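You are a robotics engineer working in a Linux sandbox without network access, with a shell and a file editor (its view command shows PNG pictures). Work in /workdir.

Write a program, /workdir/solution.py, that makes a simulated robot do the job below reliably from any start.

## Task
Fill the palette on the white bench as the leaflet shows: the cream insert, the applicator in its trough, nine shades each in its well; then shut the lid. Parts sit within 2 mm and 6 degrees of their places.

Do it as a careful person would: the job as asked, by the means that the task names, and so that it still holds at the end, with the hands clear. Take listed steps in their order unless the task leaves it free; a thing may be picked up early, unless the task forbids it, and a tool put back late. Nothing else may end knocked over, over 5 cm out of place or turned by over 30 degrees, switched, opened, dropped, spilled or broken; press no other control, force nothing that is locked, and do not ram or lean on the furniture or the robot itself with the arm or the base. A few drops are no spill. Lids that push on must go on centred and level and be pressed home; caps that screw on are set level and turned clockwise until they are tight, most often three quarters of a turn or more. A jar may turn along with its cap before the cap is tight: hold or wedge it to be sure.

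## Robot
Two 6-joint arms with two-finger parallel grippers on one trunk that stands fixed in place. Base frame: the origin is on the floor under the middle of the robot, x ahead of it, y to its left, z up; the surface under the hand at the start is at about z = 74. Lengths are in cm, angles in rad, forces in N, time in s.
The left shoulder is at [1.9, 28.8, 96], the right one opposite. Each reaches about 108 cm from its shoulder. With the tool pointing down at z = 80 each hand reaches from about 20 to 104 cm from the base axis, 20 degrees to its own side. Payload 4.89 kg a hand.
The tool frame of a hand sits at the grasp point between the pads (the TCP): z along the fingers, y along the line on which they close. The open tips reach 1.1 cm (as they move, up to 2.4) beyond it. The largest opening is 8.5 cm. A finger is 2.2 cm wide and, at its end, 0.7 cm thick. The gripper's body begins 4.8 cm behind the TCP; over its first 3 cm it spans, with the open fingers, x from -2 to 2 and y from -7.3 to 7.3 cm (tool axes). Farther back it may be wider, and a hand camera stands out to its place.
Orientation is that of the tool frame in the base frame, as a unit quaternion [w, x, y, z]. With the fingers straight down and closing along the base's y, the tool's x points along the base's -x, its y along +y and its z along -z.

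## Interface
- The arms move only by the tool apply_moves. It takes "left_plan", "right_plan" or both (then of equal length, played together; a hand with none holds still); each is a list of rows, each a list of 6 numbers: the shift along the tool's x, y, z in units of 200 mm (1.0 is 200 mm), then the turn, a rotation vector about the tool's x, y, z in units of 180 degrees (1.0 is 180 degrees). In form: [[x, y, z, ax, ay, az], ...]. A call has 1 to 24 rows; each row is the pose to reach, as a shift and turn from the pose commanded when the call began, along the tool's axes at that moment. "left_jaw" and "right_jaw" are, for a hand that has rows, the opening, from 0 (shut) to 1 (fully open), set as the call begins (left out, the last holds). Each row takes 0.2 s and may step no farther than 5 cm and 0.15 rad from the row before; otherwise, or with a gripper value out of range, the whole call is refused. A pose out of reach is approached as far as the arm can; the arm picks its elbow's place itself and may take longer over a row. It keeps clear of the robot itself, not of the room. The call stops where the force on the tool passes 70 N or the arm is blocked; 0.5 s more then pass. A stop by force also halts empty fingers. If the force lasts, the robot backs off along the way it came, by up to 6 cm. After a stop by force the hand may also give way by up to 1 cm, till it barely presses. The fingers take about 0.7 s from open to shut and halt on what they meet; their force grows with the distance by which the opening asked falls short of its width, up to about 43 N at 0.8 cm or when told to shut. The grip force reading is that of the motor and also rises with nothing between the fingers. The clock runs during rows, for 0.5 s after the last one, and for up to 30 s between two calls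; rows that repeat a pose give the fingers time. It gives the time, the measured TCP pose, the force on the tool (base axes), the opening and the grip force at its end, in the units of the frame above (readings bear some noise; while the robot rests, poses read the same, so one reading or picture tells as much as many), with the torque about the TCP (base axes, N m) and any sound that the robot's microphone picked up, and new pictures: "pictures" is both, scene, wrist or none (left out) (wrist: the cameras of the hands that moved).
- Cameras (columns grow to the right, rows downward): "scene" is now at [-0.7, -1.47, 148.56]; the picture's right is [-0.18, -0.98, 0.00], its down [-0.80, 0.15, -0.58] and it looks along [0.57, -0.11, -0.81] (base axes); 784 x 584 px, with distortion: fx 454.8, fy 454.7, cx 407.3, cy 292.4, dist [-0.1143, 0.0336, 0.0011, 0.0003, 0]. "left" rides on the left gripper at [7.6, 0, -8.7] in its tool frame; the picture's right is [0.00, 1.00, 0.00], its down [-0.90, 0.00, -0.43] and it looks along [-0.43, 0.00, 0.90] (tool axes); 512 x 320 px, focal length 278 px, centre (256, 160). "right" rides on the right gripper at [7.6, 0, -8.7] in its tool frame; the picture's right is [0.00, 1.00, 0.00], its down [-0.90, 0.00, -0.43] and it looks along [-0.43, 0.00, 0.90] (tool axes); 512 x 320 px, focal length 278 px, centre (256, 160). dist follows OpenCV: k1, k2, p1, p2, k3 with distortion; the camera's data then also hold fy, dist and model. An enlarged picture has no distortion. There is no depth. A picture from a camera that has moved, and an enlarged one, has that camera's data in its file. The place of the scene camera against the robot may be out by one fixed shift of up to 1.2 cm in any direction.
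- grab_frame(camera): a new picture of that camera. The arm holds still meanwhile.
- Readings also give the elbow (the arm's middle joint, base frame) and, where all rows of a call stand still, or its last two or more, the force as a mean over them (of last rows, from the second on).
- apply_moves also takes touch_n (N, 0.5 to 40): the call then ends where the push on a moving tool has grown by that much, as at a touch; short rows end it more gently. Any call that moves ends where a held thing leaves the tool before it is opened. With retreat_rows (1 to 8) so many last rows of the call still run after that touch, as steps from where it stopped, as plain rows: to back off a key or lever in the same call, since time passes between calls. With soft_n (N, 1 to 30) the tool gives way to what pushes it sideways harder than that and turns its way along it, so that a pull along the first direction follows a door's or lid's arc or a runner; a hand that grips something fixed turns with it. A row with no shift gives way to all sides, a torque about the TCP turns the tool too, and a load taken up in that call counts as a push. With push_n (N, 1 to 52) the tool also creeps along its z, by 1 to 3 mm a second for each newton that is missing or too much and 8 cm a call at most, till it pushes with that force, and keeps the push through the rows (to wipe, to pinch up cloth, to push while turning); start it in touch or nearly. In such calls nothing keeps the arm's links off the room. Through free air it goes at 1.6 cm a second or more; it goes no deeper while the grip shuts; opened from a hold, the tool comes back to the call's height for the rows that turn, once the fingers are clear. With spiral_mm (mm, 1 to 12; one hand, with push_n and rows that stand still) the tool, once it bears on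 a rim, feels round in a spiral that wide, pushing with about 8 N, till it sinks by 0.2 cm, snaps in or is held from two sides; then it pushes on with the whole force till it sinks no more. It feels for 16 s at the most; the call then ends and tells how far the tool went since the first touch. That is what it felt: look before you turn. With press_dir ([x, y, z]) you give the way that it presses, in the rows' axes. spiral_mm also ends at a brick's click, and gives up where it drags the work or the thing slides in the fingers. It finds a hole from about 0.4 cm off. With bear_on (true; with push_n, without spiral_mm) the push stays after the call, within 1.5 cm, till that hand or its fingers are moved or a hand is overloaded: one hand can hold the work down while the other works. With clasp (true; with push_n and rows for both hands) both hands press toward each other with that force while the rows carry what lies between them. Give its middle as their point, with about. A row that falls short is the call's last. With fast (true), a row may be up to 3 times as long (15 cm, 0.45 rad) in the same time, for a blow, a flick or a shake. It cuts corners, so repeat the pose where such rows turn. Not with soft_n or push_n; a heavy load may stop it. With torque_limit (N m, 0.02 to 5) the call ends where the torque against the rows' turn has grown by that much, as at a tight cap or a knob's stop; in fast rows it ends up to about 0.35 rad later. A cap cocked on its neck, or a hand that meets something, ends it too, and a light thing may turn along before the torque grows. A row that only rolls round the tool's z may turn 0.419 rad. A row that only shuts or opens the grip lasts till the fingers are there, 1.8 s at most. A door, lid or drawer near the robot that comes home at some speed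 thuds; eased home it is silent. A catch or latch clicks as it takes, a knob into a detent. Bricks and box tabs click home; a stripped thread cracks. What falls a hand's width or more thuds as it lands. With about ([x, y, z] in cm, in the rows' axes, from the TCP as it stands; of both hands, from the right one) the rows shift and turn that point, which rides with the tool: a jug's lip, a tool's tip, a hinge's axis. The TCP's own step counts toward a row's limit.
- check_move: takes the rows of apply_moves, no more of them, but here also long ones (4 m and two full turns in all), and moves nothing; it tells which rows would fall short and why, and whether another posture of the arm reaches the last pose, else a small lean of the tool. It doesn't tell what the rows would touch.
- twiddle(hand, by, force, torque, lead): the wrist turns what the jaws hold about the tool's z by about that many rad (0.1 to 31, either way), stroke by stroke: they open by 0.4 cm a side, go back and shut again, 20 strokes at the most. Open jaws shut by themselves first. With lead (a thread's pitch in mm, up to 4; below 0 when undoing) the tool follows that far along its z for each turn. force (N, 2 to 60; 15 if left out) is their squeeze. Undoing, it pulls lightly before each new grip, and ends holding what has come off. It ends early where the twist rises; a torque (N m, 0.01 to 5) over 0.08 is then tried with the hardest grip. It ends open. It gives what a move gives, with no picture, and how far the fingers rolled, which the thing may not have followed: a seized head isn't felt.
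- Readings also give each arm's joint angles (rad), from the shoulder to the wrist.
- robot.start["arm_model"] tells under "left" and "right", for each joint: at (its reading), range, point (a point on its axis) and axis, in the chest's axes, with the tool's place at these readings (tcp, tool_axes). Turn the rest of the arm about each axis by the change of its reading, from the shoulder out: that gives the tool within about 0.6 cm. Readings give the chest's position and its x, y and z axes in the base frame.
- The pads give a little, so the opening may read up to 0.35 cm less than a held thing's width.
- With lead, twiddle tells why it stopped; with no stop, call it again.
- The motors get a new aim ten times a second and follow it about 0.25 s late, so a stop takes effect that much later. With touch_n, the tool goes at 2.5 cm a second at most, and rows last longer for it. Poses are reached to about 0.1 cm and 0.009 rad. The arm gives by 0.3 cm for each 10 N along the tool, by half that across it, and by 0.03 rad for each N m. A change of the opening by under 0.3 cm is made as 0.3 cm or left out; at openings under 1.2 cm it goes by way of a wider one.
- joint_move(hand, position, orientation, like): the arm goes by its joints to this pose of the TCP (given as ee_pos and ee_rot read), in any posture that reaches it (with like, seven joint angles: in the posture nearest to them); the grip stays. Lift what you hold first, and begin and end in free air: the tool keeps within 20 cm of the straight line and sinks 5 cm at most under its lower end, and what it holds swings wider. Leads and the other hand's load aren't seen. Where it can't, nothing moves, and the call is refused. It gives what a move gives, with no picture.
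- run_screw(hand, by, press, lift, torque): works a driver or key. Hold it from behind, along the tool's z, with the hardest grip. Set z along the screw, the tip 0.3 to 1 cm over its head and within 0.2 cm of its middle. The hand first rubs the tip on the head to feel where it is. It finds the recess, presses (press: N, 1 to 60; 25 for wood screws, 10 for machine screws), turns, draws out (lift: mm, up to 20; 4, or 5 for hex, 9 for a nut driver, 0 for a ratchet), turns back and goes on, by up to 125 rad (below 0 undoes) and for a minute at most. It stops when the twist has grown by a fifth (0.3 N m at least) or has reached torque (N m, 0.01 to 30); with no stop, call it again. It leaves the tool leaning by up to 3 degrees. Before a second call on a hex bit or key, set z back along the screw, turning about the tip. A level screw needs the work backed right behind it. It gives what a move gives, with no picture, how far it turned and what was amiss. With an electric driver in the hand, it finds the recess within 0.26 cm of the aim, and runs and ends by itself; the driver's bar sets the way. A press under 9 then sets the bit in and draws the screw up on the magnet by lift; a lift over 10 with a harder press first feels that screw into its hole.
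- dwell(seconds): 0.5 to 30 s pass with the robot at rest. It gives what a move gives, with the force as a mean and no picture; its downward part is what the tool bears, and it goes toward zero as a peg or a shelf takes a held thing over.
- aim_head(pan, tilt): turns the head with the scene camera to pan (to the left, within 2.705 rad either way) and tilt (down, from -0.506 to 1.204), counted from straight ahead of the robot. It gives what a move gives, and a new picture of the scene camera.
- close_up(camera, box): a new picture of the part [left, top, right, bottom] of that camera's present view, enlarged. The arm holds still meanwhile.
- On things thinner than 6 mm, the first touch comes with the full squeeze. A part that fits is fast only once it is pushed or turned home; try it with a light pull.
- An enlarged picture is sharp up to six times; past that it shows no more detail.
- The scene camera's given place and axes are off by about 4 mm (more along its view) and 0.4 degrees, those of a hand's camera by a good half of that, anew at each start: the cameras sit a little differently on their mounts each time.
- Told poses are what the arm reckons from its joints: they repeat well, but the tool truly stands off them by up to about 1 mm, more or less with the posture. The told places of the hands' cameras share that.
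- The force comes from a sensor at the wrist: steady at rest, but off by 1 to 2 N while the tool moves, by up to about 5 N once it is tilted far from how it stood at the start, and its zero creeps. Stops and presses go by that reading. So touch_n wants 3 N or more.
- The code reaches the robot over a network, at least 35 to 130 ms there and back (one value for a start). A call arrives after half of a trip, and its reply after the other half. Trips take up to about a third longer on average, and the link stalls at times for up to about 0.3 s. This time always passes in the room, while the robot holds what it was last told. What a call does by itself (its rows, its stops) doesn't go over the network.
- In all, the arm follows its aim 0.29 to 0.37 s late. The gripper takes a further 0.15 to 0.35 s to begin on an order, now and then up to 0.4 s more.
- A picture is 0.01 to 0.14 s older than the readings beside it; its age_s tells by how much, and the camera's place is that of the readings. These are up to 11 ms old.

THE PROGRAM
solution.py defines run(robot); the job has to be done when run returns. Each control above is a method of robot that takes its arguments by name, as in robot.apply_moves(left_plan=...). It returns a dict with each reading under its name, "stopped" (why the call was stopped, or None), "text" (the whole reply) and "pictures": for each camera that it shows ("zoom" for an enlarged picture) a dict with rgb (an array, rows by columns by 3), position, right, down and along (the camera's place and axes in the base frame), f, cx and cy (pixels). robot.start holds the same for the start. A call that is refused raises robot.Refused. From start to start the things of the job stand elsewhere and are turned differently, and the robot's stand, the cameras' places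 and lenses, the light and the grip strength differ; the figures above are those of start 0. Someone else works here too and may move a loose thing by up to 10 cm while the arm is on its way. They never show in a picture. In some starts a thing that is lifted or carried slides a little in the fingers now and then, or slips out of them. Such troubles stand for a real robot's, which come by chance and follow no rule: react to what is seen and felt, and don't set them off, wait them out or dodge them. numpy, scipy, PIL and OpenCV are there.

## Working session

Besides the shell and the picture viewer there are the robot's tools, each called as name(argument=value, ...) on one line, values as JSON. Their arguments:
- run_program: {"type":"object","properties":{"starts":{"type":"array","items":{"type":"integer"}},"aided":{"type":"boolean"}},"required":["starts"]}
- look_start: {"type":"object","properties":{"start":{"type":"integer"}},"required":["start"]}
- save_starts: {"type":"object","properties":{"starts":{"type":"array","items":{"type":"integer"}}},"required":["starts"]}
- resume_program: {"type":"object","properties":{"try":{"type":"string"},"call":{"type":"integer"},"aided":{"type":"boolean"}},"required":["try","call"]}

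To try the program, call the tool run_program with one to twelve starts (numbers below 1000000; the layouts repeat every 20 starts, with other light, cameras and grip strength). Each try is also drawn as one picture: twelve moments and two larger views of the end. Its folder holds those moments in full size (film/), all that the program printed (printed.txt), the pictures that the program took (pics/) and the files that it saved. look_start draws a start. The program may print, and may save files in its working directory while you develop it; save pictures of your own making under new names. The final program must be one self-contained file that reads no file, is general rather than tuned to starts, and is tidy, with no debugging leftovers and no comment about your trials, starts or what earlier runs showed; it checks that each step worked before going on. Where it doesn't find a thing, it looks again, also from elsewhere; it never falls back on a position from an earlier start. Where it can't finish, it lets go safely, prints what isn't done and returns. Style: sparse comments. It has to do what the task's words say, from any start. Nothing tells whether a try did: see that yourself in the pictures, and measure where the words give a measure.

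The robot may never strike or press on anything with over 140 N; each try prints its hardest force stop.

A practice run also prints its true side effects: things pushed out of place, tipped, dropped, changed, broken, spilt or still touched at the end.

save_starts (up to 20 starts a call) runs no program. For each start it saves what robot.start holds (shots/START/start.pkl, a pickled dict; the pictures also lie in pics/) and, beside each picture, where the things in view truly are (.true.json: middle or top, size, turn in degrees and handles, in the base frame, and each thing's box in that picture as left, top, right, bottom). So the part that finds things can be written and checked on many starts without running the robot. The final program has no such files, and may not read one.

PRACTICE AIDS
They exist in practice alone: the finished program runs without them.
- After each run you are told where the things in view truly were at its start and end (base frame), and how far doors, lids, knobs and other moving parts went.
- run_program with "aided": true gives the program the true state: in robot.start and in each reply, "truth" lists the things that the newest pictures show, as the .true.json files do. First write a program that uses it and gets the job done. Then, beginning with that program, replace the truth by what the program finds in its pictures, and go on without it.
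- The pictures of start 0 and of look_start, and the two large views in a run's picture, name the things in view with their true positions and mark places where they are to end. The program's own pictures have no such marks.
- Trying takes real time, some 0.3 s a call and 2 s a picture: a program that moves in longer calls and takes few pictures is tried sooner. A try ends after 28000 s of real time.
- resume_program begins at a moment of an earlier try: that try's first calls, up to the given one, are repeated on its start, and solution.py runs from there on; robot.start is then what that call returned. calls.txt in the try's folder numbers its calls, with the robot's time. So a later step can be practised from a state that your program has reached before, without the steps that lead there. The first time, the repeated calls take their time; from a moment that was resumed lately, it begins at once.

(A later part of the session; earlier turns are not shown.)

View /tmp/v.png

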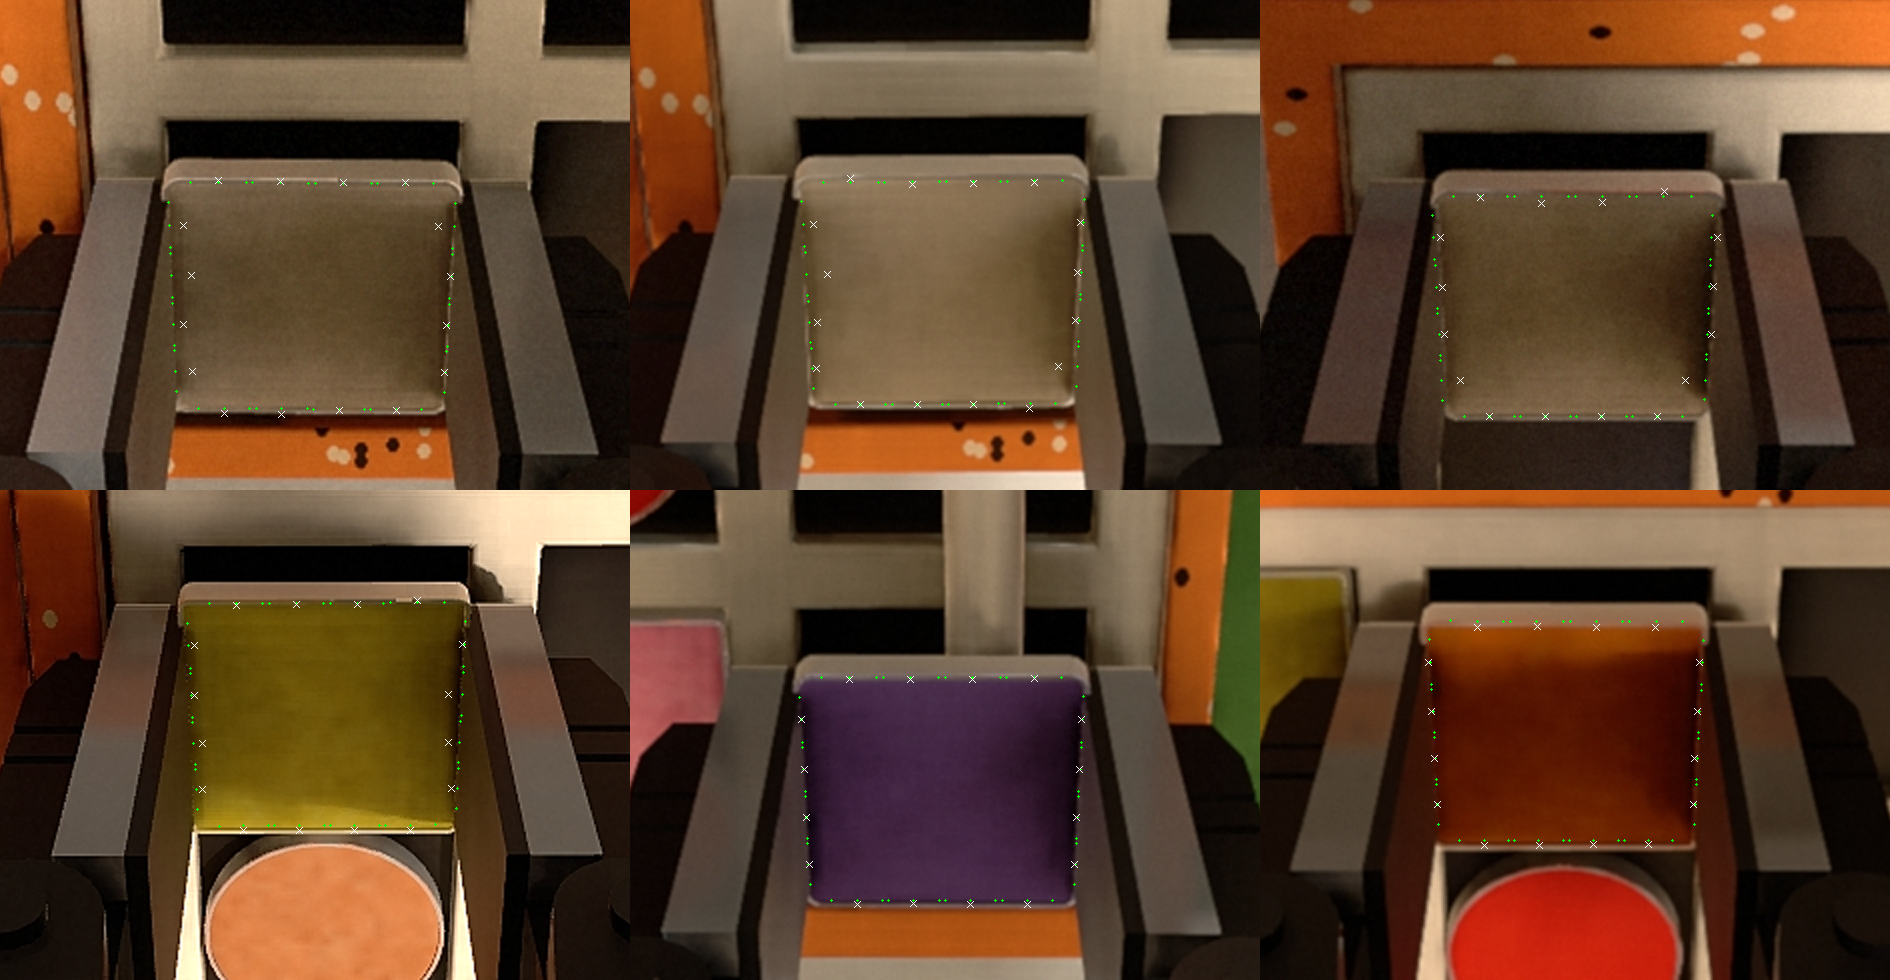

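```bash
cd /workdir && ls && wc -l src/*.py && cat build.sh && cat src/a_vision.py
```

```text
__pycache__
ba.py
ba2.py
build.sh
col.py
col2.py
col3.py
collect10.py
dump10.py
dump10b.py
dumpl.py
ed.py
exphead.py
explib.py
fix0.npy
lay.py
layouts.txt
mont.py
ov.py
pics
rel.py
rp.py
runs
shots
sm.py
solution.py
src
src_v1
src_v2
start0
t1.py
t10.py
t2.py
t3.py
t4.py
t5.py
t6.py
t7.py
t8.py
t9.py
tr.sh
truth.py
vt.py
vw.py
  562 src/a_vision.py
  160 src/b_hand.py
  666 src/c_job.py
   90 src/d_debug.py
 1478 total
#!/bin/bash
# ./build.sh [extra files...]   or  ./build.sh final
cd /workdir
if [ "$1" = final ]; then cat src/a_vision.py src/b_hand.py src/c_job.py > solution.py
else cat src/a_vision.py src/b_hand.py src/c_job.py src/d_debug.py "$@" > solution.py; fi
python3 -m py_compile solution.py && wc -l solution.py
"""Fills the eyeshadow palette as its leaflet shows and shuts the lid. Lengths in cm, angles in rad."""
import copy
import itertools

import cv2
import numpy as np
from scipy import fft, ndimage
from scipy.optimize import least_squares
from scipy.spatial.transform import Rotation

UP = np.array([0.0, 0.0, 1.0])
QUARTER = np.pi / 2
BENCH = 74.0
NO_BOXES = np.empty((0, 2, 3))

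# The leaflet's rows, from the hinge toward the trough.
LEAFLET = [["ivory", "peach", "lemon"], ["pink", "coral", "marigold"], ["lilac", "berry", "cocoa"]]

# Each shade's shape, hue with its leeway (degrees), saturation, and brightness over that of the tray.
SHADES = {
    "ivory": ("square", 40, 25, (0.0, 0.4), (1.6, 99)),
    "peach": ("round", 26, 9, (0.45, 0.88), (1.45, 99)),
    "lemon": ("square", 52, 10, (0.55, 1.01), (1.2, 99)),
    "pink": ("square", -8, 14, (0.3, 0.7), (1.2, 99)),
    "coral": ("round", 3, 7, (0.55, 1.01), (1.45, 99)),
    "marigold": ("square", 33, 8, (0.8, 1.01), (1.2, 99)),
    "lilac": ("square", -92, 25, (0.2, 0.65), (1.2, 99)),
    "berry": ("round", -34, 20, (0.6, 1.01), (0.7, 99)),
    "cocoa": ("round", 19, 9, (0.45, 1.01), (0.4, 1.45)),
}

# The palette's frame lies in the middle of its rim's plane, with y toward the hinge.
PALETTE_HALF = (6.2, 7.25)
PALETTE_HEIGHT = 1.2
POCKET_Y, POCKET_HALF, POCKET_DEPTH = 1.05, 5.5, 0.48
TROUGH_Y, TROUGH_HALF = -5.75, 0.8
HINGE_Y, LID_LENGTH, LID_OPEN, LID_SHUT_HEIGHT = 7.2, 14.5, np.radians(140), 0.4
INSERT_HALF, INSERT_THICK, WELL_HALF, PITCH = 5.45, 0.3, 1.36, 3.4
PAN_HALF, POWDER_HALF, PAN_THICK = 1.3, 1.245, 0.35
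STICK_RADIUS, HANDLE_HALF, FERRULE_END, STICK_HALF = 0.35, 2.62, 3.63, 5.05
WELLS = {shade: np.array([(column - 1) * PITCH, (1 - row) * PITCH, 0.0])
         for row, shades in enumerate(LEAFLET) for column, shade in enumerate(shades)}


# ---------------------------------------------------------------- geometry

def wrap(angle, period=2 * np.pi):
    return (angle + period / 2) % period - period / 2


def spin(vector):
    return Rotation.from_rotvec(vector).as_matrix()


def apart(a, b):
    return float(np.hypot(*(a - b)[:2]))


def grid(xs, ys):
    return np.array([[x, y, 0.0] for x in xs for y in ys])


class Pose:
    def __init__(self, place, axes):
        self.p, self.R = np.array(place, float), np.array(axes, float)

    @classmethod
    def level(cls, place, yaw):
        return cls(place, spin(UP * yaw))

    @classmethod
    def leaning(cls, place, yaw, swing):
        return cls(place, spin(swing) @ spin(UP * yaw))

    def __call__(self, points):
        return self.p + np.asarray(points, float) @ self.R.T

    def __matmul__(self, other):
        return Pose(self(other.p), self.R @ other.R)

    def local(self, points):
        return (points - self.p) @ self.R

    def inverse(self):
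        return Pose(-self.p @ self.R, self.R.T)

    def nudged(self, change):
        """Shifted and turned along its own axes."""
        return Pose(self(change[:3]), self.R @ spin(change[3:]))

    def advanced(self, shift):
        """Shifted along its own axes."""
        return Pose(self(shift), self.R)

    def moved(self, shift):
        return Pose(self.p + shift, self.R)

    def at_height(self, z):
        return Pose([*self.p[:2], z], self.R)

    def change_to(self, other):
        return np.r_[self.local(other.p), Rotation.from_matrix(self.R.T @ other.R).as_rotvec()]

    @property
    def yaw(self):
        return float(np.arctan2(self.R[1, 0] - self.R[0, 1], self.R[0, 0] + self.R[1, 1]))

    @property
    def swing(self):
        """The turn about a level axis that is left when the yaw is taken out."""
        return Rotation.from_matrix(self.R @ spin(-UP * self.yaw)).as_rotvec()

    @property
    def tilt(self):
        return float(np.arccos(np.clip(self.R[2, 2], -1, 1)))


def mean_pose(poses):
    yaw = np.angle(sum(np.exp(1j * pose.yaw) for pose in poses))
    return Pose.level(np.mean([pose.p for pose in poses], 0), yaw)


def inside_boxes(points, boxes):
    """How far points lie outside the nearest box; boxes are pairs of low and high corners."""
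    points = points[..., None, :]
    return np.maximum(boxes[:, 0] - points, points - boxes[:, 1]).max(-1).min(-1)


def behind_boxes(eye, points, boxes):
    ray = points[..., None, :] - eye
    ray = np.where(np.abs(ray) < 1e-9, 1e-9, ray)
    a, b = (boxes[:, 0] - eye) / ray, (boxes[:, 1] - eye) / ray
    enter, leave = np.minimum(a, b).max(-1), np.maximum(a, b).min(-1)
    return ((enter < leave) & (enter < 1) & (leave > 0)).any(-1)


# ---------------------------------------------------------------- pictures

def white_of(rgb):
    """The colour cast: the commonest tint among the bright pixels."""
    pixels = rgb[::3, ::3].reshape(-1, 3).astype(float)
    pixels = pixels[(pixels.max(1) < 250) & (pixels.min(1) > 30)]
    if len(pixels) < 50:
        return np.ones(3)
    tint = np.log(pixels) - np.log(pixels).mean(1, keepdims=True)
    weight = pixels.min(1) ** 2
    mode = np.average(tint, 0, weight)
    for spread in (0.2, 0.1, 0.05, 0.05):
        mode = np.average(tint, 0, weight * np.exp(-((tint - mode) ** 2).sum(1) / (2 * spread ** 2)) + 1e-9)
    return np.exp(mode)


def hue_saturation(rgb):
    hsv = cv2.cvtColor(np.asarray(rgb, np.float32).reshape(1, -1, 3), cv2.COLOR_RGB2HSV)[0]
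    return wrap(hsv[:, 0], 360), hsv[:, 1]


class View:
    """A picture with its camera; `boxes`, in the frame `tool`, hide what lies behind them."""

    def __init__(self, picture, white=None, mount=np.zeros(6), tool=None, boxes=None):
        self.white = white_of(picture["rgb"]) if white is None else white
        self.image = (picture["rgb"] / self.white).astype(np.float32)
        self.told = Pose(picture["position"], np.array([picture[k] for k in ("right", "down", "along")]).T)
        self.camera = self.told.nudged(mount)
        self.focal, self.centre = picture["f"], np.array([picture["cx"], picture["cy"]]) - 0.5
        self.tool, self.boxes = tool, boxes
        self.brightest = np.percentile(self.image[::4, ::4].min(-1), 90)
        self.searches = {}

    def pixels(self, points):
        q = self.camera.local(points)
        return self.focal * q[..., :2] / np.maximum(q[..., 2:], 1e-3) + self.centre

    def density(self, point):
        return self.focal / np.linalg.norm(point - self.camera.p)

    def shows(self, points):
        pixels = self.pixels(points)
        seen = ((pixels > 1) & (pixels < np.array(self.image.shape[1::-1]) - 2)).all(-1)
        if self.boxes is not None:
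            seen &= ~behind_boxes(self.tool.local(self.camera.p), self.tool.local(points), self.boxes)
        return seen

    def colours(self, points, blur=0.0):
        image = cv2.GaussianBlur(self.image, (0, 0), blur) if blur > 0.4 else self.image
        pixels = self.pixels(points).astype(np.float32)
        rows = pixels.reshape(-1, pixels.shape[-2], 2)
        found = cv2.remap(image, rows[..., 0], rows[..., 1], cv2.INTER_LINEAR, borderMode=cv2.BORDER_REPLICATE)
        return found.reshape(*pixels.shape[:-1], 3)

    def hidden_by(self, boxes):
        view = copy.copy(self)
        view.boxes, view.searches = np.r_[self.boxes, boxes], {}
        return view

    def faces(self, pose):
        sight = pose.local(self.camera.p)
        return sight[2] > 0.4 * np.linalg.norm(sight)

    def visible_colours(self, points):
        return self.colours(points)[self.shows(points)]

    def at_height(self, point, z):
        """Where the ray through a point comes to that height."""
        ray = point - self.camera.p
        return self.camera.p + ray * (z - self.camera.p[2]) / ray[2]

    def on_plane(self, pixels, pose, camera=None, height=0.0):
        """Where the pixels' rays come to that height in a pose's frame."""
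        camera = camera or self.camera
        rays = np.c_[(pixels - self.centre) / self.focal, np.ones(len(pixels))] @ camera.R.T @ pose.R
        eye = pose.local(camera.p)
        return eye + rays * ((height - eye[2]) / rays[:, 2])[:, None]


# ---------------------------------------------------------------- outlines

SAMPLES = 9
EDGE_SWELL = 0.015


def edge(start, end, normal, wall, piece, height=0.0):
    """A straight top edge in pieces; its normal points off the face, over a wall that deep."""
    start, end = np.array([*start, height]), np.array([*end, height])
    count = max(1, round(np.linalg.norm(end - start) / piece))
    points = np.linspace(start, end, count * SAMPLES).reshape(count, SAMPLES, 3)
    return [(row, np.tile([*normal, 0.0], (SAMPLES, 1)), wall) for row in points]


def rectangle(middle, half, outward, wall, piece, corner=0.2):
    pieces = []
    for axis, sign in itertools.product((0, 1), (-1, 1)):
        normal = np.eye(2)[axis] * sign
        along = np.eye(2)[1 - axis] * (half[1 - axis] - corner)
        foot = np.array(middle[:2]) + normal * half[axis]
        pieces += edge(foot - along, foot + along, normal * outward, wall, piece)
    return pieces


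def circle(radius, wall, count):
    angles = np.linspace(0, 2 * np.pi, count * SAMPLES, endpoint=False).reshape(count, SAMPLES)
    normals = np.stack([np.cos(angles), np.sin(angles), 0 * angles], -1)
    return [(row * radius, row, wall) for row in normals]


class Outline:
    """Edge pieces, with `contrast`, which rates the colour profiles taken across them."""

    def __init__(self, pieces, contrast):
        self.points, self.normals, self.walls = (np.array(column) for column in zip(*pieces))
        self.contrast = contrast


def orange_ends(profiles):
    return -np.gradient(profiles[..., 0] - profiles[..., 2], axis=-1)


def cream_ends(profiles):
    return -np.gradient(profiles.mean(-1), axis=-1) / 5


def colour_changes(profiles):
    slope = np.gradient(profiles, axis=-2)
    grey = slope.mean(-1, keepdims=True)
    return np.sqrt(((slope - grey) ** 2).sum(-1) + 0.4 * grey[..., 0] ** 2)


def tint_changes(profiles):
    """Rises where the colour departs from that of the face, whatever the shading."""
    tint = profiles[:, :4].mean(1, keepdims=True) + 1e-3
    tint /= np.linalg.norm(tint, axis=-1, keepdims=True)
    foreign = np.linalg.norm(profiles - (profiles * tint).sum(-1, keepdims=True) * tint, axis=-1)
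    ceiling = np.linalg.norm(profiles[:, :4].mean(1), axis=-1, keepdims=True) + 40
    return np.gradient(np.minimum(foreign, ceiling), axis=-1)


def trace(view, pose, outline, reach):
    """Finds, within reach of each piece, the first clear edge met on the way off the face."""
    density = view.density(pose.p)
    step = max(0.5 / density, reach / 40)
    offsets = np.arange(-reach - 2 * step, reach + 2.5 * step, step)
    middle, normal = outline.points[:, SAMPLES // 2], outline.normals[:, SAMPLES // 2]
    eye = pose.local(view.camera.p)
    wall_shown = np.maximum(((eye - middle) * normal).sum(1) * outline.walls / eye[2], 0)
    points = pose(outline.points[:, :, None] + outline.normals[:, :, None] * offsets[:, None])
    usable = view.shows(pose(outline.points[:, ::SAMPLES // 2])).all(1)
    ranked = np.sort(view.colours(points), axis=1)
    profiles = ndimage.gaussian_filter1d(ranked[:, 2:-2].mean(1), max(0.7, 0.012 / step), axis=1)
    strength = outline.contrast(profiles) / (step * density) * view.shows(points[:, SAMPLES // 2])
    inner = strength[:, 1:-1]
    peaks = (inner >= strength[:, :-2]) & (inner > strength[:, 2:]) & (strength[:, 2:] != 0)
    peaks &= inner > np.maximum(0.4 * inner.max(1, keepdims=True), 0.5)
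    found = np.flatnonzero(usable & peaks.any(1))
    at = peaks[found].argmax(1) + 1
    before, top, after = (strength[found, at + k] for k in (-1, 0, 1))
    shift = offsets[at] + step * 0.5 * (before - after) / (before - 2 * top + after)
    pixels = view.pixels(pose(middle[found] + normal[found] * shift[:, None]))
    scale = np.sqrt(0.012 ** 2 + (0.4 / density) ** 2 + wall_shown[found] ** 2)
    return Trace(view, pixels, middle[found], normal[found], scale, int(usable.sum()))


class Trace:
    def __init__(self, view, pixels, points, normals, scale, sought):
        self.view, self.pixels, self.points, self.normals = view, pixels, points, normals
        self.scale, self.sought = scale, sought

    def misfit(self, pose, camera=None, swell=0.0):
        seen = self.view.on_plane(self.pixels, pose, camera, self.points[:, 2])
        return (((seen - self.points) * self.normals).sum(1) - swell) / self.scale


def solve(misfit, spread, start, leeway):
    """Robust least squares over parameters that are zero but for `spread`."""
    spread = np.asarray(spread, float)

    def residuals(scaled):
        errors = misfit(scaled * spread)
        return np.r_[np.sign(errors) * leeway * np.sqrt(np.log1p((errors / leeway) ** 2)), scaled]

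    return least_squares(residuals, start / spread, method="lm", xtol=1e-4, ftol=1e-4).x * spread


def fit(views, outline, guess, spread, reach=0.3, slack=0.03):
    """Refines a pose on the edges in the views, whose cameras may stand off by `slack`.

    Gives the pose with the share of edges that agree.
    """
    slacks = [slack] * (2 * len(views)) if len(views) > 1 else []

    def poses(values):
        pose = guess.nudged(values[:6])
        return [pose.moved([x, y, 0]) for x, y in values[7:].reshape(-1, 2)] or [pose]

    def misfits(values):
        return [t.misfit(pose, swell=values[6]) for t, pose in zip(traces, poses(values))]

    change = np.zeros(7 + len(slacks))
    for distance, leeway in ((reach, 8), (reach * 0.7, 4), (0.12, 2), (0.1, 1.5)):
        traces = [trace(view, pose, outline, max(distance, 3 / view.density(pose.p)))
                  for view, pose in zip(views, poses(change))]
        change = solve(lambda values: np.concatenate(misfits(values)), (*spread, EDGE_SWELL, *slacks), change, leeway)
    agreeing = [t.normals[np.abs(misfit) < 2.5] for t, misfit in zip(traces, misfits(change))]
    normals = np.concatenate(agreeing)[:, :2]
    pinned = np.linalg.eigvalsh(normals.T @ normals)[0] > 1.5
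    return guess.nudged(change[:6]), len(normals) / sum(t.sought for t in traces) if pinned else 0.0


def calibrate(views, outline, guess):
    """Finds the camera's true seat on the hand from views of one level outline at a known height."""
    traces = []
    for view, start in views:
        pose, _ = fit([view], outline, start, (0.3, 0.3, 0.4, 0.01, 0.01, 0.03), 0.4)
        traces.append(trace(view, pose, outline, max(0.1, 3 / view.density(pose.p))))

    def misfit(values):
        pose = guess.nudged(np.r_[values[6:8], 0, 0, 0, values[8]])
        return np.concatenate([t.misfit(pose, t.view.told.nudged(values[:6])) for t in traces])

    values = np.zeros(9)
    for leeway in (20, 4, 1.5):
        values = solve(misfit, (0.3, 0.3, 0.3, 0.006, 0.006, 0.006, 1, 1, 0.1), values, leeway)
    share = np.sum(np.abs(misfit(values)) < 2.5) / max(1, sum(t.sought for t in traces))
    return values[:6], guess.nudged(np.r_[values[6:8], 0, 0, 0, values[8]]), share


# ---------------------------------------------------------------- searching a picture

def candidates(view, outline, centre, radius, turns, density, count):
    """Poses near `centre` at which the picture's edges run along the outline, best first."""
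    size = np.abs(outline.points).max() * np.sqrt(2)
    cells = fft.next_fast_len(int(2 * (radius + size) * density) + 2)
    axis = (np.arange(cells) - cells // 2) / density
    points = centre + np.stack([*np.meshgrid(axis, axis, indexing="ij"), np.zeros((cells, cells))], -1)
    plan = np.log(view.colours(points, 0.5 * view.density(centre) / density) + 12)
    plan = cv2.GaussianBlur(plan, (0, 0), 0.8)
    slope = np.gradient(plan, axis=0) + 1j * np.gradient(plan, axis=1)
    grey = slope.mean(-1, keepdims=True)
    slope = np.concatenate([2 * (slope - grey), grey], -1)
    seen = cv2.resize(view.shows(points[::2, ::2]).astype(np.float32), (cells, cells))
    field = (slope ** 2).sum(-1) / ((np.abs(slope) ** 2).sum(-1) + 0.03 ** 2)
    spectrum = fft.fft2((field * seen).astype(np.complex64))
    edges = outline.points.reshape(-1, 3)
    ahead = edges + 0.01 * np.cross(UP, outline.normals.reshape(-1, 3))
    plane, scores = Pose.level(centre, 0), []
    for turn in turns:
        places, next_places = (view.on_plane(view.pixels(centre + a @ turn.T), plane) @ [density, density * 1j, 0]
                               for a in (edges, ahead))
        template = np.zeros((cells, cells), np.complex64)
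        at = np.round(places.real).astype(int) % cells, np.round(places.imag).astype(int) % cells
        np.add.at(template, at, -np.exp(2j * np.angle(next_places - places)) / len(places))
        scores.append(fft.ifft2(spectrum * fft.fft2(template).conj()).real)
    scores = np.array(scores) * (np.abs(points - centre).max(-1) <= radius)
    peaks = np.argwhere((scores > 0.2) & (scores == ndimage.maximum_filter(scores, (3, 5, 5), mode="wrap")))
    peaks = sorted(map(tuple, peaks), key=lambda peak: -scores[peak])[:count]
    return [(float(scores[peak]), Pose(points[peak[1:]], turns[peak[0]])) for peak in peaks]


def share_of(colours, hue, hue_range, low, high=1.01):
    if len(colours) == 0:
        return 0.0
    hues, saturations = hue_saturation(colours)
    hue_fits = (np.abs(wrap(hues - hue, 360)) < hue_range) | (saturations < 0.16)
    return float(np.mean(hue_fits & (saturations >= low) & (saturations < high)))


def tray_around(view, points):
    """The brightness at the points if they lie on a dark tray, else None."""
    colours = view.visible_colours(points)
    if len(colours) < len(points) / 3:
        return None
    colour = np.median(colours, 0)
    return colour.mean() if colour.mean() < 0.65 * view.brightest and np.ptp(colour) < 0.25 * colour.max() else None


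class Part:
    """What can be searched for: an outline, the turns at which it repeats and a test of its colours.

    A part's frame lies on its top (the applicator's on its axis). `perch` is that frame's height over the
    palette's rim while the part rests in its tray, `depth` how far below the frame the fingertips take it.
    """

    leans = (0.15, 0.3)

    def spot(self, view, centre, radius, avoid=(), leaning=False):
        """The best match in the picture as (score, pose), or None."""
        key = (id(self.outline), *centre, radius, leaning)
        if key not in view.searches:
            swings = [lean * np.array([np.cos(a), np.sin(a), 0]) for lean in self.leans
                      for a in np.linspace(0, 2 * np.pi, int(4 + 10 * lean), endpoint=False)] if leaning else [0 * UP]
            turns = [spin(swing) @ spin(UP * k * self.period / self.turns)
                     for swing in swings if not leaning or view.faces(Pose(centre, spin(swing)))
                     for k in range(self.turns)]
            view.searches[key] = candidates(view, self.outline, centre, radius, turns, self.density, 150)
        rated = [(score * self.likeness(view, pose), pose) for score, pose in view.searches[key]
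                 if all(apart(pose.p, place) > 1.5 for place in avoid)]
        best = max(rated, key=lambda match: match[0], default=(0, None))
        return best if best[0] > self.least else None

    @property
    def held_outline(self):
        return self.outline

    def upright(self, pose):
        """The pose without any turn that the part's shape doesn't show."""
        return pose

    def leans_much(self, pose):
        return pose.tilt * self.half[0] > 0.2

    @property
    def blocks(self):
        """The middle and half size of each solid piece."""
        return [((0, 0), self.half)]

    def corners(self, pose):
        return np.array([pose(list(itertools.product((x - a, x + a), (y - b, y + b), self.heights)))
                         for (x, y), (a, b) in self.blocks]).reshape(-1, 3)

    def boxes(self, pose):
        corners = self.corners(pose).reshape(-1, 8, 3)
        return np.stack([corners.min(1) - 0.1, corners.max(1) + 0.1], 1)


class Palette(Part):
    name, period, turns, density, least = "palette", 2 * np.pi, 90, 3.5, 0.35
    half = PALETTE_HALF
    outline = Outline(edge((-5.9, -7.25), (5.9, -7.25), (0, -1), PALETTE_HEIGHT, 1.3)
                      + edge((-6.2, -6.9), (-6.2, 6.5), (-1, 0), PALETTE_HEIGHT, 1.3)
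                      + edge((6.2, -6.9), (6.2, 6.5), (1, 0), PALETTE_HEIGHT, 1.3)
                      + rectangle((0, POCKET_Y), (POCKET_HALF, POCKET_HALF), -1, POCKET_DEPTH, 1.3, 0.4)
                      + rectangle((0, TROUGH_Y), (POCKET_HALF, TROUGH_HALF), -1, 0.8, 1.3, 0.4),
                      orange_ends)

    def rim_share(self, view, pose):
        rim = np.r_[grid((-5.85, 5.85), np.linspace(-6.5, 6.5, 14)), grid(np.linspace(-5, 5, 11), (-6.9, -4.7, 6.9))]
        return share_of(view.visible_colours(pose(rim)), 24, 13, 0.5)

    def likeness(self, view, pose):
        trough = grid(np.linspace(-5, 5, 11), TROUGH_Y + np.linspace(-0.6, 0.6, 7))
        green = share_of(view.visible_colours(pose(trough)), 110, 50, 0.25)
        shown = view.shows(pose(self.outline.points[:, 0])).mean()
        return self.rim_share(view, pose) * min(1.0, 0.3 + green / 0.15) / max(0.6, shown)


def well_edges(middles, piece):
    return [part for middle in middles
            for part in rectangle(middle, (WELL_HALF, WELL_HALF), -1, INSERT_THICK, piece)]


class Insert(Part):
    name, period, turns, density, least = "insert", QUARTER, 30, 6, 0.3
    half, heights = (INSERT_HALF, INSERT_HALF), (-INSERT_THICK, 0.0)
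    width, opening, squeeze, depth, perch = 2 * (PITCH - WELL_HALF), 5.2, 3.65, 0.65, 0.4
    outline = Outline(well_edges(WELLS.values(), 0.8) + rectangle((0, 0), (INSERT_HALF,) * 2, 1, INSERT_THICK, 1.3),
                      cream_ends)
    ribs = PITCH * np.array([-1.5, -0.5, 0.5, 1.5])
    blocks = [(np.roll([rib, 0], k), np.roll([PITCH / 2 - WELL_HALF, INSERT_HALF], k)) for rib in ribs for k in (0, 1)]

    def likeness(self, view, pose):
        along = np.linspace(-5, 5, 9)
        colours = view.visible_colours(pose(np.r_[grid(self.ribs, along), grid(along, self.ribs)]))
        return share_of(colours, 40, 25, 0.0, 0.5)


class Applicator(Part):
    name, period, turns, density, least = "applicator", np.pi, 45, 8, 0.3
    half, heights = (STICK_HALF, STICK_RADIUS), (-STICK_RADIUS, STICK_RADIUS)
    width, opening, squeeze, depth, perch = 2 * STICK_RADIUS, 2.0, 0.3, 0.55, 0.42
    outline = Outline([piece for side in (-1, 1) for piece in
                       edge((-2.4, side * STICK_RADIUS), (2.4, side * STICK_RADIUS), (0, side), 0, 0.6)
                       + edge((side * HANDLE_HALF, -0.12), (side * HANDLE_HALF, 0.12), (side, 0), 0, 0.12, 0.34)
                       + edge((side * FERRULE_END, -0.12), (side * FERRULE_END, 0.12), (side, 0), 0, 0.12, 0.28)],
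                      colour_changes)

    def upright(self, pose):
        x, y, z = pose.R[:, 0]
        return Pose(pose.p, spin(UP * np.arctan2(y, x)) @ spin([0, -np.arcsin(z), 0]))

    def likeness(self, view, pose):
        handle, *ends = (view.visible_colours(pose(grid(xs, (-0.1, 0, 0.1)) + 0.2 * UP)) for xs in (
            np.linspace(-2.2, 2.2, 9), (-3.3, -3.1, -2.9), (2.9, 3.1, 3.3), (-4.6, -4.3, -4.0), (4.0, 4.3, 4.6)))
        if min(len(colours) for colours in (handle, *ends)) == 0:
            return 0.0
        copper = min(share_of(ferrule, 28, 16, 0.25) for ferrule in ends[:2])
        dark = max(np.median(tip) for tip in ends[2:]) < 0.45 * np.median(handle)
        on_tray = tray_around(view, pose(grid(np.linspace(-2, 2, 5), (-1.6, 1.6)))) is not None
        return dark * share_of(handle, 40, 25, 0.0, 0.45) * min(1.0, 3 * copper) * (1.0 if on_tray else 0.7)


class Pan(Part):
    density, least, leans = 10, 0.4, (0.3, 0.55, 0.8, 1.05, 1.3)
    half, heights = (PAN_HALF, PAN_HALF), (-PAN_THICK, 0.0)
    width, opening, squeeze, depth, perch = 2 * PAN_HALF, 3.4, 2.2, 0.7, 0.45
    outlines = {"square": Outline(rectangle((0, 0), (POWDER_HALF,) * 2, 1, 0, 0.5), tint_changes),
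                "round": Outline(circle(POWDER_HALF, 0, 16), tint_changes)}
    pale = Outline(rectangle((0, 0), ((POWDER_HALF + PAN_HALF) / 2,) * 2, 1, 0, 0.5), colour_changes)

    def __init__(self, name):
        self.name = name
        self.shape, self.hue, self.hue_range, self.saturation, self.over_tray = SHADES[name]
        self.outline = self.pale if name == "ivory" else self.outlines[self.shape]
        self.period, self.turns = (QUARTER, 12) if self.shape == "square" else (0.0, 1)

    @property
    def held_outline(self):
        return self.outlines[self.shape]

    def likeness(self, view, pose):
        colours = view.visible_colours(pose(grid(*[np.linspace(-0.65, 0.65, 5)] * 2)))
        if len(colours) < 10:
            return 0.0
        colour = np.median(colours, 0)
        if not share_of(colour[None], self.hue, self.hue_range, *self.saturation):
            return 0.0
        around = pose(self.outline.points[:, 0] + self.outline.normals[:, 0] * 0.45)
        if self.name == "ivory" and colour.max() < 0.8 * np.median(view.colours(around).max(-1)):
            return 0.0
        tray = tray_around(view, pose(self.outline.points[:, 0] * 1.9))
        if tray is None:
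            return 0.7
        return float(self.over_tray[0] < colour.max() / tray < self.over_tray[1])
```

```bash
cd /workdir && cat src/b_hand.py
```

```text
PALETTE, INSERT, APPLICATOR = Palette(), Insert(), Applicator()
PANS = [Pan(shade) for shade in WELLS]


# ---------------------------------------------------------------- hands

# A hand's pose is that of its grasp point with z up, y along the closing line and the camera toward -x.
FLIP = np.diag([-1.0, 1.0, -1.0])
FULL_OPENING, FINGER = 8.5, 0.72


def tip_reach(width):
    return float(np.interp(width, (0, 1.7, 2.6, 3.4, 4.3, 5.1, 6.8, 8.5),
                           (2.39, 2.43, 2.39, 2.31, 2.19, 2.07, 1.66, 1.08)))


def tips_at(point, yaw, width):
    return Pose.level(point + UP * tip_reach(width), yaw)


def tip_corners(width):
    return grid((-1.1, 1.1), np.array([-1, 1]) * (width / 2 + FINGER))


def finger_boxes(width):
    half, tip = width / 2, -tip_reach(width)
    slices = ((1.1, 0.8, 0.0, 1.6), (1.2, 1.3, 1.6, 3.2), (1.4, 2.4, 3.2, 4.4), (2.0, 3.4, 4.4, 6.5))
    return np.array([np.sort([[-x, side * (half + 0.12), tip + low], [x, side * (half + y), tip + high]], 0)
                     for side in (-1, 1) for x, y, low, high in slices])


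def hand_boxes(width):
    links = min(7.3, width / 2 + 5)
    body = [[[-2, -links, 4.1], [2, links, 7.8]], [[-4, -5, 7.8], [4, 5, 40]], [[-9.5, -4.5, 6.9], [0, 4.5, 12]]]
    return np.r_[finger_boxes(width), body]


def between(start, goal, step):
    a, b = (np.r_[pose.p, pose.yaw, pose.swing] for pose in (start, goal))
    count = int(np.ceil(max(np.linalg.norm((b - a)[:3]) / step, np.linalg.norm((b - a)[3:]) / 0.12, 1e-3)))
    return [Pose.leaning(row[:3], row[3], row[4:]) for row in np.linspace(a, b, count + 1)[1:]]


def picture_of(reply):
    return next(iter(reply["pictures"].values()))


def zoom_box(frame, camera, point, half):
    """The part of a camera's frame that shows `half` cm to all sides of the point."""
    size = np.array(frame.image.shape[1::-1], float)
    q = camera.local(point)
    extent = size / 2 * np.clip(half * frame.focal / q[2] / (size[1] / 2), 1 / 6, 1)
    middle = np.clip(frame.focal * q[:2] / q[2] + frame.centre, extent, size - extent)
    return [int(round(value)) for value in (*(middle - extent), *(middle + extent))]


class Hand:
    def __init__(self, robot, name, reply):
        self.robot, self.name, self.side = robot, name, 1 if name == "left" else -1
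        self.clicked = False
        self.read(reply)
        self.aim = self.pose
        self.frame = View(picture_of(robot.grab_frame(camera=name)))
        self.camera_seat = self.pose.inverse() @ self.frame.told
        self.white, self.mount, self.rim = None, np.zeros(6), None
        self.middles = []
        self.parked = False

    def read(self, reply):
        w, x, y, z = reply[self.name + "_ee_rot"]
        self.pose = Pose(reply[self.name + "_ee_pos"], Rotation.from_quat([x, y, z, w]).as_matrix() @ FLIP)
        self.width = reply[self.name + "_gripper_width"]
        self.grip = reply[self.name + "_grip_force"]
        self.lift = reply[self.name + "_contact_force"][2]
        self.stopped = reply.get("stopped")
        self.clicked |= any("heard" in line and "click" in line for line in reply.get("text", "").splitlines())

    @property
    def tips(self):
        return self.pose.p[2] - tip_reach(self.width)

    @property
    def middle(self):
        """Where along the closing line the camera has seen held things."""
        return float(np.median(self.middles)) if self.middles else 0.0

    @property
    def sides(self):
        """Three turns of the wrist that show a thing from different sides, the nearest first."""
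        return np.array([1.5, 0, -1.5]) * (1 if self.aim.yaw > 0 else -1)

    def holds(self, part):
        return abs(self.width - part.width) < 0.2 and self.grip > 5

    def play(self, poses, width=None, **options):
        """One call through these poses. Tells whether it ran to its end."""
        changes = np.array([self.aim.change_to(pose) for pose in poses])
        options[self.name + "_plan"] = np.c_[changes[:, :3] @ FLIP / 20, changes[:, 3:] @ FLIP / np.pi].tolist()
        if width is not None:
            options[self.name + "_jaw"] = float(np.clip(width / FULL_OPENING, 0, 1))
        self.read(self.robot.apply_moves(**options))
        self.parked = False
        lag = poses[-1].change_to(self.pose)
        arrived = not self.stopped and np.linalg.norm(lag[:3]) < 0.6 and np.linalg.norm(lag[3:]) < 0.04
        self.aim = poses[-1].nudged(lag / 2) if arrived else self.pose
        return arrived

    def go(self, *goals, width=None, step=4.5, rest=0, **options):
        """Straight lines through the goals. Tells whether the hand got to the last."""
        poses = [pose for start, goal in zip((self.aim, *goals), goals) for pose in between(start, goal, step)]
        poses += poses[-1:] * rest
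        return all(self.play(poses[k:k + 24], width, **options) for k in range(0, len(poses), 24))

    def go_to_height(self, z, **options):
        return self.go(self.aim.at_height(z), **options)

    def lowest(self, axes, part, held):
        """How high over the grasp point the lowest corner of the fingers or a held part lies."""
        tips = tip_corners(self.width) - UP * tip_reach(self.width)
        return float((np.r_[tips, part.corners(held)] @ axes[2]).min())

    def set_jaw(self, width):
        self.play([self.aim] * 3, width)

    def feel_to(self, goal, step=0.1):
        """Moves the hand gently. Tells whether it met something on the way."""
        self.go(goal, step=step, touch_n=3)
        return bool(self.stopped)

    def feel_down_to(self, z, step=0.1):
        return self.feel_to(self.aim.at_height(z), step)

    def lift_off(self):
        self.go(self.aim.moved(0.6 * UP), step=0.12)

    def settle(self, goal, leeway=0.05):
        """Works the joints' friction out with small shakes until the hand stands on the goal."""
        for _ in range(7):
            error = self.pose.change_to(goal)
            if np.hypot(*error[:2]) < 0.022 and abs(error[2]) < leeway and abs(error[5]) < 0.004:
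                return
            target = self.aim.nudged(0.7 * error)
            shakes = ((-0.15, 0.15, 0.1), (0.1, -0.1, 0), (-0.05, 0.05, 0), (0, 0, 0), (0, 0, 0))
            if not self.play([target.advanced(shake) for shake in shakes]):
                return

    def creep_to(self, goal):
        """A short straight move that is corrected on the readings as it goes."""
        for pose in between(Pose(self.pose.p, goal.R), goal, 0.15) + [goal]:
            self.play([self.aim.moved(pose.p - self.pose.p)])

    def look(self, point=None, half=None):
        if point is None:
            reply = self.robot.grab_frame(camera=self.name)
        else:
            box = zoom_box(self.frame, self.pose @ self.camera_seat, point, half)
            reply = self.robot.close_up(camera=self.name, box=box)
        return View(picture_of(reply), self.white, self.mount, self.pose, finger_boxes(self.width))
```

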